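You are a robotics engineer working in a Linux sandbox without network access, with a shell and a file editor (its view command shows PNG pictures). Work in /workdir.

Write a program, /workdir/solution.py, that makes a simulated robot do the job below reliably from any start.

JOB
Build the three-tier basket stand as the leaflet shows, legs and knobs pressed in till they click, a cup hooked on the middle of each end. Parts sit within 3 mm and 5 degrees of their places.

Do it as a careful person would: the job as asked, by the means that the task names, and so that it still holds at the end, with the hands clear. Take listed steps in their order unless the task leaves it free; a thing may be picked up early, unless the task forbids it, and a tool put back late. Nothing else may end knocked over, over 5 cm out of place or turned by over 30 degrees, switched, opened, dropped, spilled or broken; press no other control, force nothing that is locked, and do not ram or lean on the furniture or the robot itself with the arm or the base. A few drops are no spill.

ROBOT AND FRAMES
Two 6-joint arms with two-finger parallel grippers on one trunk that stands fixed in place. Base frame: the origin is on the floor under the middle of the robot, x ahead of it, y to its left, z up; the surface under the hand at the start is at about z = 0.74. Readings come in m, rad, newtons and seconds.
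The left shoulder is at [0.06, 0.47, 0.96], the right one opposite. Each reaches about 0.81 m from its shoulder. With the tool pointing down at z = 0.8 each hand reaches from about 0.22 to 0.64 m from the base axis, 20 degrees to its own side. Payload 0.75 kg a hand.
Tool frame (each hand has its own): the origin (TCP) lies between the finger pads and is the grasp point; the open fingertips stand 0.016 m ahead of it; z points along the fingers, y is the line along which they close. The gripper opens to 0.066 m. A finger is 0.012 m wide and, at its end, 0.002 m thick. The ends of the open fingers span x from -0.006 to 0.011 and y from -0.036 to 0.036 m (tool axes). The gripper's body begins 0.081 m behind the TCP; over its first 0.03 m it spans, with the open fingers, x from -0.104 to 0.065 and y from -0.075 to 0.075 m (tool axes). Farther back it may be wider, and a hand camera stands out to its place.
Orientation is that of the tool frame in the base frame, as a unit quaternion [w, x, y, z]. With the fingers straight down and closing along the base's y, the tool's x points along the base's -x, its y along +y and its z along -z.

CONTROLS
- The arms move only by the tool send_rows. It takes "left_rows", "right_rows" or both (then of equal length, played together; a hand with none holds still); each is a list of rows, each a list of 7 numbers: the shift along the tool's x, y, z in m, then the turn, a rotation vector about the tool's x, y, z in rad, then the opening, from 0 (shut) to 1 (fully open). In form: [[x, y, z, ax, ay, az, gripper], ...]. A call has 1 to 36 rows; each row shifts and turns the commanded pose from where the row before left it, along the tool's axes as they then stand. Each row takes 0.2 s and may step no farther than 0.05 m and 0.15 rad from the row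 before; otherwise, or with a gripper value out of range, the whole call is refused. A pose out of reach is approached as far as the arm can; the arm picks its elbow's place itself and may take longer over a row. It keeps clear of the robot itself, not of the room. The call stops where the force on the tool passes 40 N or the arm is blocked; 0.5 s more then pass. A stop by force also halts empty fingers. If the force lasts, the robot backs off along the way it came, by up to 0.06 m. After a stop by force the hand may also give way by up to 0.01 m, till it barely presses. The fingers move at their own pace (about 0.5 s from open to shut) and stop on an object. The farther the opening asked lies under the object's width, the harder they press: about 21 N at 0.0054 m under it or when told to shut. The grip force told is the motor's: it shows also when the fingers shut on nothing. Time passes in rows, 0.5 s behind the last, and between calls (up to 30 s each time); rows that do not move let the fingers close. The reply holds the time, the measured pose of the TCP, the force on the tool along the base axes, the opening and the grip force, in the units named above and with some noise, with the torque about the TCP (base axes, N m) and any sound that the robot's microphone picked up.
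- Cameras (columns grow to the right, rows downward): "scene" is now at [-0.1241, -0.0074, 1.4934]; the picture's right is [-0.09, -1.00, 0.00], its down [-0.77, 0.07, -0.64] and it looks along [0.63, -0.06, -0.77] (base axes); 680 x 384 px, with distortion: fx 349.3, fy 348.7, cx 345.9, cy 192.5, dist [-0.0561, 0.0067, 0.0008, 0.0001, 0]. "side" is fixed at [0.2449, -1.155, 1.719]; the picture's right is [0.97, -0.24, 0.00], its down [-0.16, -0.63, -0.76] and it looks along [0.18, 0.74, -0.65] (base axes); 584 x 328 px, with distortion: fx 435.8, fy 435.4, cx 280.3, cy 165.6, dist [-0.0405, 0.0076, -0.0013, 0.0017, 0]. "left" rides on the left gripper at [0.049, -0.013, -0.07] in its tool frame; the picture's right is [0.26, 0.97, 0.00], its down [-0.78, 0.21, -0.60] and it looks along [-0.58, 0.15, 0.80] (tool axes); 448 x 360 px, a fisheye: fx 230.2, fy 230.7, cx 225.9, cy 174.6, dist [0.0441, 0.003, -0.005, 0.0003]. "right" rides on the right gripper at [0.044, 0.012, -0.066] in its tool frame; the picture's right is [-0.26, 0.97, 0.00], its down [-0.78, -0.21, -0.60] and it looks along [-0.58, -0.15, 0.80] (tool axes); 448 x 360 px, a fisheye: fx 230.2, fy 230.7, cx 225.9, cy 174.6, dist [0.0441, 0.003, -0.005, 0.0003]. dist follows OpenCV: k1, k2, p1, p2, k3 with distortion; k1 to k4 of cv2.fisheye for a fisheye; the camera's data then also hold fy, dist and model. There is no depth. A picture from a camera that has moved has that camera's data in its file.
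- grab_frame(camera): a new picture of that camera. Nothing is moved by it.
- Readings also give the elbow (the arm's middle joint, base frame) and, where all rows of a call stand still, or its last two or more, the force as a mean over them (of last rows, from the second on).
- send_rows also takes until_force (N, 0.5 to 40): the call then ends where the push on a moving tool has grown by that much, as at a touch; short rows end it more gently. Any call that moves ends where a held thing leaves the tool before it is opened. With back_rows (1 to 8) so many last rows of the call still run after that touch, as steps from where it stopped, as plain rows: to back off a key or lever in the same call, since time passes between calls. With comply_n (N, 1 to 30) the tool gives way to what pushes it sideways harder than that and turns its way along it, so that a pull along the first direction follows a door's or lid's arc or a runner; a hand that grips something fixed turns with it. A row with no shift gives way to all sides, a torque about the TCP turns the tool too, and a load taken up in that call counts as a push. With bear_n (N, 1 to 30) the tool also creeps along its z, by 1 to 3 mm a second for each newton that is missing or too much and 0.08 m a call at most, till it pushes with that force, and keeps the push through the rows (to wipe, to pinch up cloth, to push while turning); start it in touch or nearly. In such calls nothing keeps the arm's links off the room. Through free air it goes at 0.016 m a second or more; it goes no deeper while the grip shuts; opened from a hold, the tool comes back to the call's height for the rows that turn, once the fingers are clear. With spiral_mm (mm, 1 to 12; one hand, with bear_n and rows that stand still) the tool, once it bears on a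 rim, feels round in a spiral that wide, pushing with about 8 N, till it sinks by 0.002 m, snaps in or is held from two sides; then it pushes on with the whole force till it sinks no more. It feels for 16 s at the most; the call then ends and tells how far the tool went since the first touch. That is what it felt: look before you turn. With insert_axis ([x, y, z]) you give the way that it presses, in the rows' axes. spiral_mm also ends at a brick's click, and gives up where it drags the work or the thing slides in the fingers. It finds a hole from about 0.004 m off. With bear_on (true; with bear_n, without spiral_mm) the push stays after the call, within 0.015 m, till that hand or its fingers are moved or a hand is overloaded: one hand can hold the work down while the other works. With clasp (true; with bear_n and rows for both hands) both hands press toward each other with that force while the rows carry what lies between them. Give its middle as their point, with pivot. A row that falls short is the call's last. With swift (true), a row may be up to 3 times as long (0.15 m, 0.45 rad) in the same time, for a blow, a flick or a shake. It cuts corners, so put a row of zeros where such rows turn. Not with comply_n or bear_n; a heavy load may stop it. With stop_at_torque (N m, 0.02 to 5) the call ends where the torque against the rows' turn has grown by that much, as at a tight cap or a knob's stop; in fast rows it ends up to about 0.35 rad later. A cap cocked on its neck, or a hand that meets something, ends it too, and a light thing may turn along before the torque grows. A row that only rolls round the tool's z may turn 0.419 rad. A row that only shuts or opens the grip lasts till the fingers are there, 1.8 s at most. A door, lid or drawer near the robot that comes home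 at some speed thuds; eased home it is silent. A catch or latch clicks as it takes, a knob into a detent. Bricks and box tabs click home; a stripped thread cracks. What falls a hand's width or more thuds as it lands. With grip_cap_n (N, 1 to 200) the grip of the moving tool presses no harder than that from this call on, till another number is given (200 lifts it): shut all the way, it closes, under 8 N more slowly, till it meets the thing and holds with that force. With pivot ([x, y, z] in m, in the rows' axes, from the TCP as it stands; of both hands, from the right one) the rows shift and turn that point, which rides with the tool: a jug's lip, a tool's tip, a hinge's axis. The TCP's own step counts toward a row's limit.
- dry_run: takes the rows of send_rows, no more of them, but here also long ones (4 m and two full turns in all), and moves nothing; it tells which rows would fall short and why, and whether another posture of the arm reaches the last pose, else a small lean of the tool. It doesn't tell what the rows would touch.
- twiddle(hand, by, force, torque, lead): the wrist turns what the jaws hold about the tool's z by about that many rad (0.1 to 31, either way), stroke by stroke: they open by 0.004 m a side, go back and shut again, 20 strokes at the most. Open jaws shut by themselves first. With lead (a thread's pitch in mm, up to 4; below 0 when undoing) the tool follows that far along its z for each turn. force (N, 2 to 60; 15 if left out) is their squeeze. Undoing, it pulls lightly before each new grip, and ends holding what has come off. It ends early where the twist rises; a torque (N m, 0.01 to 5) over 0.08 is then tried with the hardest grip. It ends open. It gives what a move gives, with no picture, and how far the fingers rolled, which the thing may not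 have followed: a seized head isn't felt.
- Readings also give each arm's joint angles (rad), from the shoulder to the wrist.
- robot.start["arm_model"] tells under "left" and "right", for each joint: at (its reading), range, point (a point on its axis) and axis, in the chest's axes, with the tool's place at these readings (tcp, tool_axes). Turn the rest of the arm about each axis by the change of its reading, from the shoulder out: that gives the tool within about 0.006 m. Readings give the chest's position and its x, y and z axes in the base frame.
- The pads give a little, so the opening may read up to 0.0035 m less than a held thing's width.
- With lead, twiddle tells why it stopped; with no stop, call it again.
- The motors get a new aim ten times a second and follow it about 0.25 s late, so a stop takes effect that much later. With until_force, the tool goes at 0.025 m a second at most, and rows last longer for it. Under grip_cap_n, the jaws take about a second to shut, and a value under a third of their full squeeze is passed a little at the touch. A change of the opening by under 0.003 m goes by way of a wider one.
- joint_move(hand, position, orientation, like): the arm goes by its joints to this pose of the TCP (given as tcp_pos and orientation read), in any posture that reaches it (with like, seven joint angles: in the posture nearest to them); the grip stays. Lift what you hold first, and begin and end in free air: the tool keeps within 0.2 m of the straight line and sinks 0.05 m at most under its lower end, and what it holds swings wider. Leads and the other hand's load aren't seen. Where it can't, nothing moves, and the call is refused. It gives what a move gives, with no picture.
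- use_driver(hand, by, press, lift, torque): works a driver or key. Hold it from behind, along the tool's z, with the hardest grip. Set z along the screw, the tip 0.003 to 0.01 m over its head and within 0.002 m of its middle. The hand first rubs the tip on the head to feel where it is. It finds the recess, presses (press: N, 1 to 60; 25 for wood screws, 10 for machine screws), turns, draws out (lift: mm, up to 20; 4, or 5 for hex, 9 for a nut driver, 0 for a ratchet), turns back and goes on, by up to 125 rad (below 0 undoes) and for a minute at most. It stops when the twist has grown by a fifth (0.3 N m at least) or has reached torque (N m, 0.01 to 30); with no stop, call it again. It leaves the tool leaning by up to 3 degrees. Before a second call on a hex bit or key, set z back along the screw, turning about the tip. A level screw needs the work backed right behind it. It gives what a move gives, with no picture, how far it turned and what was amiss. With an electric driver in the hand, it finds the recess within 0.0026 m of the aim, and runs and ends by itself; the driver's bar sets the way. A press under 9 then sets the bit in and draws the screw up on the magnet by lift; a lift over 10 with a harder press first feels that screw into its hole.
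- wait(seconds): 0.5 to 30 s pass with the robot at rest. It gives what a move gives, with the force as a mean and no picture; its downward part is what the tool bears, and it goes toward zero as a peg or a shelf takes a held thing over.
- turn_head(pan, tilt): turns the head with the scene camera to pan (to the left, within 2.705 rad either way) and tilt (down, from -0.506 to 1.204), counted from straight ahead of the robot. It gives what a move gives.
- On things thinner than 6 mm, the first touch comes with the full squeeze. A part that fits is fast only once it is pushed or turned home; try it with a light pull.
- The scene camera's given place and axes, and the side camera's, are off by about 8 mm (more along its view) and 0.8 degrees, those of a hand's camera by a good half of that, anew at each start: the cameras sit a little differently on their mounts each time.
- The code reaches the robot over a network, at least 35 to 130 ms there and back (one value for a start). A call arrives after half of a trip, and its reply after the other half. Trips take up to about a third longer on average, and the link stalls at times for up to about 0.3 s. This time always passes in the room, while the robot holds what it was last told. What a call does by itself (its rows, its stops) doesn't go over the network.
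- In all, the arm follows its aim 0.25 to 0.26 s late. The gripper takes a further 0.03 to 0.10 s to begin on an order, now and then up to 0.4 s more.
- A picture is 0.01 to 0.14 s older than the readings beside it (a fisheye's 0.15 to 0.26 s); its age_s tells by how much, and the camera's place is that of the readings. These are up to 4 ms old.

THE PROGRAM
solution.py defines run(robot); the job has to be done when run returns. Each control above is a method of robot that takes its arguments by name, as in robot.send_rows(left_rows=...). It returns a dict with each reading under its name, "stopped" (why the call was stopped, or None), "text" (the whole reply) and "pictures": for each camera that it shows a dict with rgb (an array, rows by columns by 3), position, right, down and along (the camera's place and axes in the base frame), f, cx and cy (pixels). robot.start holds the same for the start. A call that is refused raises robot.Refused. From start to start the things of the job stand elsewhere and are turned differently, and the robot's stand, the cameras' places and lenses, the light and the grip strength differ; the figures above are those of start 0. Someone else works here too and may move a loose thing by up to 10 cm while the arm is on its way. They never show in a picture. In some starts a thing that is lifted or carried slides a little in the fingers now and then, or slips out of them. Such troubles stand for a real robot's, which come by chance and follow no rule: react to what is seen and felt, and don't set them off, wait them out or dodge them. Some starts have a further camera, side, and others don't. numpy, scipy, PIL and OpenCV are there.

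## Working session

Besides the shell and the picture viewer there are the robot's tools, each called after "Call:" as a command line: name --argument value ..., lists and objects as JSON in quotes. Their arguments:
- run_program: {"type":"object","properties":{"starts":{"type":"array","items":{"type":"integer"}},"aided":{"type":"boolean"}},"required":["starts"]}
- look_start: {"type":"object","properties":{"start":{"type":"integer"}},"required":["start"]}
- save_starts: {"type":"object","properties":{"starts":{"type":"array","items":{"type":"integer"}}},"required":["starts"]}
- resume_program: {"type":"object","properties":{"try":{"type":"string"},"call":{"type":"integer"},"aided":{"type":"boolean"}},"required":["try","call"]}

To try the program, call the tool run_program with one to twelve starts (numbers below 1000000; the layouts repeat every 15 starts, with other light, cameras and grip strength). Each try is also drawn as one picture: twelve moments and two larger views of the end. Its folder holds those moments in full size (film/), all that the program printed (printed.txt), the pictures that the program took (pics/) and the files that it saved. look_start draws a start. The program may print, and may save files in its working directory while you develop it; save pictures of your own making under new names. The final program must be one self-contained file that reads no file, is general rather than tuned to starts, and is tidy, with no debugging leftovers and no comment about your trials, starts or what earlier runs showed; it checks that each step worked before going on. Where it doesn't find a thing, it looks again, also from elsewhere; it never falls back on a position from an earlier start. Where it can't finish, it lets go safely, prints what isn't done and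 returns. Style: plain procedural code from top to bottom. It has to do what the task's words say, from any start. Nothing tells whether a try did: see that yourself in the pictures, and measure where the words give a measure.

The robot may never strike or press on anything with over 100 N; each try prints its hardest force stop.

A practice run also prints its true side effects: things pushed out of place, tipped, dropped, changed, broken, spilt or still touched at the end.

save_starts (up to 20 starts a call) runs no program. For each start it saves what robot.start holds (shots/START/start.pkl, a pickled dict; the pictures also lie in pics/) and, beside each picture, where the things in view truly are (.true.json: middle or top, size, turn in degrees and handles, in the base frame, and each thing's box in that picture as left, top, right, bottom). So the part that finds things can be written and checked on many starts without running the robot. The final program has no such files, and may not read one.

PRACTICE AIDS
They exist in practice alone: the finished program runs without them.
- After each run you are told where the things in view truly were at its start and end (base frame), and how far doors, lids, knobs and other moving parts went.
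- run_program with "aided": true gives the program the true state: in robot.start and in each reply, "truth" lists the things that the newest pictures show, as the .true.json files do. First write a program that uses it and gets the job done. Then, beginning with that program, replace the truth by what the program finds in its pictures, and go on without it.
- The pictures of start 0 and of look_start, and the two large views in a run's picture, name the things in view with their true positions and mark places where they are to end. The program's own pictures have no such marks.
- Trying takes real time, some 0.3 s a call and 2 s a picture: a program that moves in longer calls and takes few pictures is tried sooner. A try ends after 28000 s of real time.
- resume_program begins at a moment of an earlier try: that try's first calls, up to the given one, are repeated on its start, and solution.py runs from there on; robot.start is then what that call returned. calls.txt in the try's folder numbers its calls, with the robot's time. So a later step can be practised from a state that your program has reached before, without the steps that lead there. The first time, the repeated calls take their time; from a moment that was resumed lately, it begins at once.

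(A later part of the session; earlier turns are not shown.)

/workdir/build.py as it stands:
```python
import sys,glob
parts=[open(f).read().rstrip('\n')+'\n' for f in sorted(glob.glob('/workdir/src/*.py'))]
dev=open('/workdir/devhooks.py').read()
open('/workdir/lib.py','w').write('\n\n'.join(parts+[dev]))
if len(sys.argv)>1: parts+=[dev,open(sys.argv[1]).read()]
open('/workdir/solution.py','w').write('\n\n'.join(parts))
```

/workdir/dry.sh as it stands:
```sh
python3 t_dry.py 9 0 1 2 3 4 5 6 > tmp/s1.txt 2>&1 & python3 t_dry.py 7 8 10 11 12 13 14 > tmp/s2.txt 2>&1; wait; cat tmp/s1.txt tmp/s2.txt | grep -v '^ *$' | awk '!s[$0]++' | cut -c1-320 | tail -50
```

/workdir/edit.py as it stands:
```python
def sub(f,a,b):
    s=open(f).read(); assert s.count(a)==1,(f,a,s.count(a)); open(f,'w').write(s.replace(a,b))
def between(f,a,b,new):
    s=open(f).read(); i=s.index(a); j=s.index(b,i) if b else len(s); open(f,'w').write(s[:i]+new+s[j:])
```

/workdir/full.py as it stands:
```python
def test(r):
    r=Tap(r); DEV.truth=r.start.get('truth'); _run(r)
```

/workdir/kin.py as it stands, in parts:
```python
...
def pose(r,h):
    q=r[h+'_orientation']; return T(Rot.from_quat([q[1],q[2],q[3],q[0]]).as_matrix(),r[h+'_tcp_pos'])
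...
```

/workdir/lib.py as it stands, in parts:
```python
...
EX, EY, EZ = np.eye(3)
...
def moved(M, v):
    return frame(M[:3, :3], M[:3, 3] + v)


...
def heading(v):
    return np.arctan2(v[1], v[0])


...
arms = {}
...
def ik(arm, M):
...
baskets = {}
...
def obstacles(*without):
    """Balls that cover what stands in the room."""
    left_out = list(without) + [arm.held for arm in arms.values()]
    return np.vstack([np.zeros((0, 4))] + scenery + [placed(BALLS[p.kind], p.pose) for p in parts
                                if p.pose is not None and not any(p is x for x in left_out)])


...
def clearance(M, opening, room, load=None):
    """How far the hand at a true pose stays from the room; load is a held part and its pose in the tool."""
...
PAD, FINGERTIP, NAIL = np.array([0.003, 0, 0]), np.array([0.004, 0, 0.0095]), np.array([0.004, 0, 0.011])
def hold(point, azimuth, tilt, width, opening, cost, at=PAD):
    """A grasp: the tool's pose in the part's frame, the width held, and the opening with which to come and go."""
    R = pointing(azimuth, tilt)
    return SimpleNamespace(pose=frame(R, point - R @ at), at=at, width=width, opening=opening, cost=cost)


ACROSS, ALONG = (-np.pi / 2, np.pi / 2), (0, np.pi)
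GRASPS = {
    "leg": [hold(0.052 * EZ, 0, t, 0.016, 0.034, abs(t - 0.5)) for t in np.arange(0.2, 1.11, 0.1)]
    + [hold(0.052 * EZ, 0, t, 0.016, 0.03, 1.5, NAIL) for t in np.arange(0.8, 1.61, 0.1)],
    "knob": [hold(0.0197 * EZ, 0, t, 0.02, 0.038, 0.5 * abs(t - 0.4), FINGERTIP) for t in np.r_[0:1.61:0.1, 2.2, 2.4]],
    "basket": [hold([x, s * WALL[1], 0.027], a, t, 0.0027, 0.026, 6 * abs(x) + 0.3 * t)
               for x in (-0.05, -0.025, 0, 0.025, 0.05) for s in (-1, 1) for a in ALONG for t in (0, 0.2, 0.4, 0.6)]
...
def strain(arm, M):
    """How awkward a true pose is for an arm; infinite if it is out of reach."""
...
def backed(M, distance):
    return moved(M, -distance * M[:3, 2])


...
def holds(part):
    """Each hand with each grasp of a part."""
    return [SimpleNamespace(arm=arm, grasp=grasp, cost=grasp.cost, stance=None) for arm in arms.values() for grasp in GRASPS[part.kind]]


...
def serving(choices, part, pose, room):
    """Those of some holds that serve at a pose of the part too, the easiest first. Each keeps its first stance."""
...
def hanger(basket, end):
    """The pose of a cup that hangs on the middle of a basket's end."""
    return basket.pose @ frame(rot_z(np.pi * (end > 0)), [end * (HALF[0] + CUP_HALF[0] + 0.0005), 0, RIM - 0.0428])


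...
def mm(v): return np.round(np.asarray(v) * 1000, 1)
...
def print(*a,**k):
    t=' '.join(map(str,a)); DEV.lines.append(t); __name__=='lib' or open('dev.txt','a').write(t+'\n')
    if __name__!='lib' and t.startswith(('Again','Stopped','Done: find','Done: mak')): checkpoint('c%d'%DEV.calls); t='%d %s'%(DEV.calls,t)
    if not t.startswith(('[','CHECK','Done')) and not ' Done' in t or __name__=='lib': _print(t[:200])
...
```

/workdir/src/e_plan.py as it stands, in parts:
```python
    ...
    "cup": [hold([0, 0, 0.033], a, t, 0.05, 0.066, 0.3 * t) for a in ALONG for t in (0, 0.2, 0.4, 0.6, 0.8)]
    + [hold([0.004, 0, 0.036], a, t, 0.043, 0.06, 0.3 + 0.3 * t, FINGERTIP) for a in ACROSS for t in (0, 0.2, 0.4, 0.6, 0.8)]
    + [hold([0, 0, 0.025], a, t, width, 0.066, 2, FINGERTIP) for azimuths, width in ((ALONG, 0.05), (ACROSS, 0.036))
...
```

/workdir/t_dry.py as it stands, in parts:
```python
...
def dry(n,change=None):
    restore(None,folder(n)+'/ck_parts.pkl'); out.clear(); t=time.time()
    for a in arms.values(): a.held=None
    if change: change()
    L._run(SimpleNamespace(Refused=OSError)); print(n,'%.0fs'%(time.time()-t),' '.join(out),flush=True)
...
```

```bash
cd /workdir; sed -n 305,335p src/h_job.py; cat off.py; time python3 t_dry.py 9
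```

```text
    score = agreement(pictures, "cup", [pose], things)[0]
    log("hung", pictures, basket, place, pose, score)
    return pose if score > SURE else None


def hang(arm, basket, end):
    """Hooks the held cup over the middle of a basket's end."""
    cup = arm.held
    locate_basket(arm, basket, app(basket.pose, [end * 0.04, 0, RIM]))
    place = hanger(basket, end)
    outward = -place[:3, 0]
    travel(arm, moved(pose_to_set(arm, place), 0.033 * EZ + 0.008 * outward))
    check_load(arm)
    goal = pose_to_set(arm, place)
    line_up(arm, moved(goal, 0.019 * EZ + 0.004 * outward), EZ, middle("cup", arm.in_hand))
    for up, out in ((0.017, -0.0015), (0.008, -0.0025), (0.001, -0.001)):
        advance(arm, moved(goal, up * EZ + out * outward))
        log("enter", arm, place)
    if (true_pose(arm) - goal)[2, 3] > 0.007:
        slide(arm, moved(goal, 0.033 * EZ))
        raise Setback("the cup's hook missed the rim")
    let_go(arm, place)
    cup.pose = see_hung(arm, cup, basket, end)
    if cup.pose is None:
        lose(cup, place)
    if cup.pose is None or abs((inv(place) @ cup.pose)[1, 3]) > 0.002:
        raise Setback("the cup doesn't hang on the middle of the end")
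    cup.fitted = True
    log("done", arm, cup)


import lib,pickle,glob,json
from lib import *
del print
def folder(n): return sorted(glob.glob(f'/workdir/runs/02[234]_start{n}'))[0]
def load(n):
    f=folder(n); restore(None,f+'/ck_cal.pkl'); return pickle.load(open(f+'/pics.pkl','rb'))
def alltruth(pics):
    T={}
    for p in pics:
        for t in p['truth'] or []: T[(t['name'],tuple(t['centre']))]=t
    return list(T.values())
def grid(name,ims,cols):
    H=max(i.shape[0] for i in ims);W=max(i.shape[1] for i in ims)
    ims=[np.pad(i,((0,H-i.shape[0]),(0,W-i.shape[1]),(0,0))) for i in ims]
    while len(ims)%cols: ims.append(ims[0]*0)
    cv2.imwrite(name,np.vstack([np.hstack(ims[i:i+cols]) for i in range(0,len(ims),cols)])[...,::-1])
def best_views(pics,kind,pose,things,count=6):
    c=app(pose,np.mean(BOUNDS[kind],0))
    return sorted([p for p in pics if in_sight(p,c[None],things)[0]],key=lambda p:np.linalg.norm(eye(p)[:3,3]-c))[:count]
def aligned_truth(pics):
    T=alltruth(pics); a=np.array([b.pose[:2,3] for c,b in baskets.items() if c!='pink']); b=np.array([[t for t in T if c in t['name']][0]['centre'][:2] for c in baskets if c!='pink'])
    W=frame(rot_z(heading(a[1]-a[0])-heading(b[1]-b[0]))); W[:2,3]=a.mean(0)-app(W,np.r_[b.mean(0),0])[:2]; W[2,3]=baskets['pink'].pose[2,3]-0.749
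    out=[]
    for t in T:
        k=[k for k in SHAPES if k in t['name']]
        if k: out.append((k[0],app(W,t['centre']),t))
    return out
9 24s l:R0.6/0.2 l:R1.7/0.8 l:R0.3/0.4 l:L3.2/0.9 b:- >L0.4[31  0 88] l:R0.3/0.4 l:- >L2.3[41 -8 75] l:R0.6/0.7 l:R0.2/0.4 l:L0.8/0.7 b:R0.3/0.0 k:R2.1/0.8 k:R1.5/0.8 k:R0.7/0.4 k:R1.7/0.8 c:- 
   Stopped, since no hand can bring the cup to its place. Not done: the first cup, the second cup.

real	0m24.499s
user	0m24.565s
sys	0m0.064s
```

```bash
cd /workdir; cat > t8.py <<'E'
from t_dry import *
import t_dry
dry(9)
g=baskets['green']; print(g.pose)
for c in [p for p in parts if p.kind=='cup']: print(mm(c.pose[:3,3]),heading(c.pose[:3,0]))
for e in (-1,1):
    H=hanger(g,e); print('end',e,mm(H[:3,3]),heading(H[:3,0]))
    for c in [p for p in parts if p.kind=='cup']:
        room=obstacles(c)
        S=serving(holds(c),c,H,room); T=serving(holds(c),c,c.pose,room)
        f=lambda h:'%s%d:%.1f'%(h.arm.name[0],[i for i,x in enumerate(GRASPS['cup']) if x is h.grasp][0],h.cost)
        print(' S',' '.join(map(f,S))); print(' T',' '.join(map(f,T)))
E
python3 t8.py
```

```text
9 24s l:R0.6/0.2 l:R1.7/0.8 l:R0.3/0.4 l:L3.2/0.9 b:- >L0.4[31  0 88] l:R0.3/0.4 l:- >L2.3[41 -8 75] l:R0.6/0.7 l:R0.2/0.4 l:L0.8/0.7 b:R0.3/0.0 k:R2.1/0.8 k:R1.5/0.8 k:R0.7/0.4 k:R1.7/0.8 c:- 
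   Stopped, since no hand can bring the cup to its place. Not done: the first cup, the second cup.

[[-0.   1.  -0.   0.6]
 [-1.  -0.  -0.  -0.2]
 [ 0.  -0.   1.   0.9]
 [ 0.   0.   0.   1. ]]
[ 638.7 -570.4  742.1] -1.3315423782489793
[488.1  36.2 749.7] -1.2256693017664078
end -1 [555.3 -46.8 929.4] -1.5763424754423705
 S l21:3.3 l22:3.9
 T r3:0.7 r17:0.7 r4:0.7 r18:0.7 r2:0.9 r19:1.0 r16:1.3 r20:2.6 r35:3.1
 S l21:3.3 l22:3.9
 T l2:0.3 l3:0.5 r18:0.9 l17:1.0 l18:1.1 l4:1.1 r19:1.1 l1:1.2 l19:1.3 l16:1.4 r17:1.7 r35:3.7 l35:3.8
end 1 [ 554.  -283.8  929.4] 1.5652501781474226
 S r11:0.4 r2:0.5 r12:0.5 r1:0.6 r13:0.8 r10:0.9 r3:0.9 r4:1.0 r5:1.0 r15:1.4 r20:2.5 r21:2.7 r22:2.9 r23:3.9
 T r3:0.7 r17:0.7 r4:0.7 r18:0.7 r2:0.9 r19:1.0 r16:1.3 r20:2.6 r35:3.1
 S r11:0.4 r2:0.5 r12:0.5 r1:0.6 r13:0.8 r10:0.9 r3:0.9 r4:1.0 r5:1.0 r15:1.4 r20:2.5 r21:2.7 r22:2.9 r23:3.9
 T l2:0.3 l3:0.5 r18:0.9 l17:1.0 l18:1.1 l4:1.1 r19:1.1 l1:1.2 l19:1.3 l16:1.4 r17:1.7 r35:3.7 l35:3.8
```

```bash
cd /workdir; cat >> t8.py <<'E'
c=[p for p in parts if p.kind=='cup'][1]; H=hanger(g,-1); room=obstacles(c)
for name,mk in (('across',lambda a,t:hold([0.004,0,0.036],a,t,.043,.06,0,FINGERTIP)),('along',lambda a,t:hold([0,0,0.036],a,t,.05,.066,0,FINGERTIP))):
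  for arm in arms.values():
    for a in (ACROSS if name=='across' else ALONG):
        for t in np.arange(-1.3,1.35,.1):
            G=mk(a,t); M=H@G.pose; ways=[M,backed(M,.025),backed(M,.05),moved(M,.033*EZ)]
            s=max(strain(arm,W) for W in ways)
            if s<9: print(name,arm.name,'%.1f %.1f'%(a,t),'strain %.1f'%s,'free %.1f'%(1000*min(clearance(W,G.opening,room) for W in ways)),ik(arm,M).round(2).tolist())
E
python3 t8.py | tail -n +21
```

```text
across right -1.6 -1.2 strain 0.6 free -11.4 [0.95, 0.7, 1.27, -1.4, 0.88, -1.36]
across right -1.6 -1.1 strain 0.5 free -4.5 [0.94, 0.69, 1.22, -1.23, 0.88, -1.52]
across right -1.6 -1.0 strain 0.4 free -3.5 [0.92, 0.69, 1.15, -1.05, 0.89, -1.69]
across right -1.6 -0.9 strain 0.3 free -3.5 [0.91, 0.7, 1.07, -0.88, 0.94, -1.85]
across right -1.6 -0.8 strain 0.3 free -3.5 [0.89, 0.73, 0.97, -0.72, 1.01, -1.99]
across right -1.6 -0.7 strain 0.4 free 0.5 [0.87, 0.77, 0.84, -0.58, 1.11, -2.12]
across right -1.6 -0.6 strain 1.2 free 6.5 [0.84, 0.84, 0.67, -0.46, 1.25, -2.23]
across right 1.6 0.7 strain 0.4 free 4.1 [0.86, 0.79, 0.78, -0.57, 1.14, 0.99]
across right 1.6 0.8 strain 0.2 free 0.7 [0.88, 0.74, 0.92, -0.7, 1.03, 1.12]
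across right 1.6 0.9 strain 0.3 free -2.4 [0.9, 0.71, 1.03, -0.86, 0.95, 1.26]
across right 1.6 1.0 strain 0.4 free -4.4 [0.92, 0.69, 1.12, -1.03, 0.9, 1.42]
across right 1.6 1.1 strain 0.5 free -3.5 [0.93, 0.69, 1.19, -1.21, 0.88, 1.59]
across right 1.6 1.2 strain 0.6 free -3.5 [0.95, 0.69, 1.25, -1.38, 0.88, 1.75]
across right 1.6 1.3 strain 0.8 free -7.9 [0.96, 0.71, 1.29, -1.55, 0.91, 1.91]
along left 0.0 1.3 strain 1.3 free 10.4 [0.57, 1.05, 0.62, 1.32, 1.0, -1.52]
along left 3.1 -1.3 strain 1.2 free 10.4 [0.56, 1.05, 0.65, 1.33, 1.0, 1.59]
along right 0.0 -1.3 strain 0.6 free -26.7 [0.42, 0.82, 1.11, 1.44, 1.09, 1.31]
along right 0.0 -1.2 strain 0.5 free -26.7 [0.43, 0.8, 1.07, 1.3, 1.07, 1.42]
along right 0.0 -1.1 strain 0.5 free -27.0 [0.44, 0.79, 1.02, 1.16, 1.07, 1.55]
along right 0.0 -1.0 strain 0.4 free -16.6 [0.46, 0.79, 0.95, 1.02, 1.09, 1.68]
along right 0.0 -0.9 strain 0.4 free -12.4 [0.48, 0.81, 0.86, 0.87, 1.13, 1.8]
along right 0.0 -0.8 strain 0.6 free -12.4 [0.5, 0.84, 0.75, 0.74, 1.2, 1.92]
along right 3.1 0.8 strain 0.7 free -1.4 [0.51, 0.86, 0.7, 0.73, 1.22, -1.19]
along right 3.1 0.9 strain 0.4 free -3.4 [0.49, 0.82, 0.83, 0.86, 1.14, -1.31]
along right 3.1 1.0 strain 0.4 free -8.6 [0.47, 0.8, 0.92, 1.0, 1.09, -1.44]
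along right 3.1 1.1 strain 0.5 free -12.4 [0.45, 0.79, 0.99, 1.15, 1.07, -1.57]
along right 3.1 1.2 strain 0.6 free -12.4 [0.43, 0.8, 1.05, 1.29, 1.07, -1.69]
along right 3.1 1.3 strain 0.7 free -12.4 [0.42, 0.81, 1.1, 1.43, 1.09, -1.81]
```

```bash
cd /workdir; python3 - <<'E'
from edit import *
sub('src/e_plan.py','''    + [hold([0.004, 0, 0.036], a, t, 0.043, 0.06, 0.3 + 0.3 * t, FINGERTIP) for a in ACROSS for t in (0, 0.2, 0.4, 0.6, 0.8)]''',
'''    + [hold([0.004, -0.006 * t * np.sin(a), 0.036], a, t, 0.043, 0.06, 0.3 + 0.3 * abs(t) + (t < 0), FINGERTIP)
       for a in ACROSS for t in (-0.7, -0.6, -0.5, 0, 0.2, 0.4, 0.5, 0.6, 0.7, 0.8)]''')
E
python3 build.py full.py; time bash dry.sh
```

```text
9 21s l:R0.6/0.2 l:R1.7/0.8 l:R0.3/0.4 l:L3.2/0.9 b:- >L0.4[31  0 88] l:R0.3/0.4 l:- >L2.3[41 -8 75] l:R0.6/0.7 l:R0.2/0.4 l:L0.8/0.7 b:R0.3/0.0 k:R2.1/0.8 k:R1.5/0.8 k:R0.7/0.4 k:R1.7/0.8 c:R1.5/0.7 c:R1.2/0.4
0 22s >R1.2[35  8 75] l:R0.5/0.2 l:R1.5/0.7 l:R0.3/0.3 l:L1.2/0.4 b:L1.4/0.6 l:L0.8/0.7 l:R0.2/0.5 l:L0.1/0.5 l:R0.2/0.4 b:R0.3/0.0 k:L1.3/0.8 k:R1.4/0.8 k:R0.5/0.4 k:R0.6/0.3 c:- >L0.7[54 34 74] c:L1.4/0.8 c:R0.5/0.0
1 21s l:R0.4/0.4 l:R1.5/0.8 l:R0.5/0.2 l:L1.3/0.3 b:R1.0/0.4 l:L0.9/0.7 l:R0.2/0.5 l:L0.1/0.5 l:R0.2/0.4 b:R0.4/0.0 k:L1.9/0.8 k:R1.8/0.6 k:R1.3/0.4 k:R2.0/0.5 c:- >L0.2[54 34 74] c:L1.4/0.8 c:R0.5/0.0
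2 18s l:R0.5/0.2 l:R1.7/0.8 l:R0.3/0.3 l:L1.6/0.4 b:R0.6/0.4 l:R0.2/0.5 l:L0.9/0.8 l:R0.2/0.4 l:L0.1/0.5 b:R0.3/0.0 k:L1.4/0.9 k:R1.7/0.8 k:R1.3/0.8 k:R1.0/0.0 c:L2.0/0.8 c:R1.4/0.4
3 22s >R1.8[ 35 -19  75] l:R0.4/0.5 l:L1.6/0.7 l:R0.5/0.2 l:L0.7/0.3 b:L0.9/0.4 l:L0.5/0.6 l:R0.3/0.4 l:L0.2/0.5 l:R0.2/0.4 b:R0.3/0.2 k:L1.4/0.7 k:R0.8/0.4 k:L1.2/0.4 k:R0.5/0.4 c:- >L0.9[54 39 74] c:L0.9/0.5 c:R0.6/0.2
4 20s l:R0.4/0.3 l:R0.3/0.5 l:R0.5/0.2 l:L1.2/0.4 b:R0.5/0.4 l:L1.1/0.8 l:R0.3/0.5 l:L0.2/0.5 l:R0.3/0.3 b:R0.2/0.0 k:L1.3/0.8 k:R0.5/0.2 k:R0.5/0.4 k:R1.4/0.8 c:- >L0.3[52 29 74] c:L1.4/0.8 c:R0.6/0.0
5 19s l:R0.8/0.3 l:L0.8/0.5 l:R0.3/0.4 l:L0.5/0.2 b:L0.7/0.0 l:L0.2/0.5 l:R0.2/0.5 l:L0.2/0.4 l:R0.2/0.4 b:R0.6/0.4 k:L1.2/0.8 k:R1.2/0.8 k:L0.7/0.4 k:R0.7/0.4 c:- >L0.8[56 43 74] c:L0.6/0.4 c:R0.6/0.4
6 19s l:R0.4/0.4 l:L1.0/0.3 l:R0.4/0.2 l:L0.5/0.2 b:L0.6/0.4 l:L0.3/0.5 l:R0.3/0.5 l:L0.2/0.4 l:R0.3/0.4 b:R0.4/0.0 k:R0.6/0.3 k:L0.8/0.5 k:R0.6/0.0 k:L1.6/0.9 c:R0.5/0.0 c:L0.8/0.4
7 20s l:R0.6/0.5 l:L0.9/0.5 l:R0.5/0.2 l:L0.5/0.2 b:L0.5/0.4 l:R0.2/0.5 l:L0.5/0.5 l:R0.2/0.4 l:L0.2/0.4 b:R0.6/0.4 k:L1.6/0.8 k:R3.2/1.0 k:L0.7/0.4 k:R0.6/0.4 c:L0.8/0.4 c:R0.6/0.2
8 20s l:R0.4/0.3 l:R0.3/0.5 l:R0.5/0.2 l:L1.4/0.4 b:R1.0/0.4 l:L1.2/0.8 l:R0.3/0.5 l:L0.2/0.5 l:R0.3/0.3 b:R0.2/0.0 k:L1.5/0.8 k:R1.5/0.7 k:R1.6/0.8 k:R0.7/0.1 c:L1.4/0.8 c:R0.4/0.0
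10 22s l:R0.4/0.4 l:R1.7/0.8 l:R0.5/0.2 l:L1.4/0.3 b:L1.3/0.6 l:L1.1/0.7 l:R0.3/0.5 l:L0.1/0.5 l:R0.2/0.4 b:R0.3/0.0 k:L1.3/0.8 k:R1.2/0.8 k:R0.6/0.5 k:R0.9/0.1 c:- >L0.2[46 21 75] c:L1.4/0.8 c:- >R1.1[ 50 -42  75] c:R0.5/0.2
11 19s l:R0.5/0.2 l:R1.5/0.8 l:R0.3/0.3 l:L1.4/0.3 b:R0.9/0.4 l:R0.2/0.5 l:L1.3/0.8 l:R0.2/0.4 l:L0.2/0.5 b:R0.3/0.2 k:L1.3/0.8 k:R0.5/0.3 k:R0.5/0.4 k:R0.6/0.3 c:L1.7/0.7 c:R0.6/0.0
12 20s l:R0.4/0.4 l:R1.5/0.8 l:R0.5/0.2 l:L1.2/0.3 b:R0.9/0.4 l:L0.9/0.7 l:R0.3/0.5 l:L0.1/0.5 l:R0.2/0.4 b:R0.3/0.0 k:R2.7/0.9 k:R1.3/0.8 k:R1.3/0.8 k:R1.2/0.6 c:L1.4/0.8 c:R0.5/0.2
13 20s l:R0.4/0.4 l:L0.8/0.3 l:R0.4/0.2 l:L0.5/0.2 b:L0.6/0.4 l:L0.5/0.4 l:R0.3/0.5 l:L0.2/0.4 l:R0.3/0.4 b:R0.3/0.2 k:L1.3/0.8 k:R0.9/0.3 k:R0.7/0.4 k:R0.7/0.0 c:L1.4/0.6 c:R1.5/0.2
14 21s >R0.8[ 56 -55  74] l:R0.4/0.4 l:R1.5/0.8 l:R0.5/0.2 l:L1.3/0.4 b:L1.2/0.6 l:L0.9/0.7 l:R0.3/0.5 l:L0.1/0.5 l:R0.2/0.4 b:R0.3/0.0 k:R0.6/0.3 k:L1.2/0.8 k:R0.7/0.0 k:R0.6/0.4 c:R0.7/0.4 c:L1.4/0.7
real	2m43.147s
user	5m3.542s
sys	0m0.087s
```

```bash
cd /workdir; python3 build.py full.py
```

```text
(no output)
```

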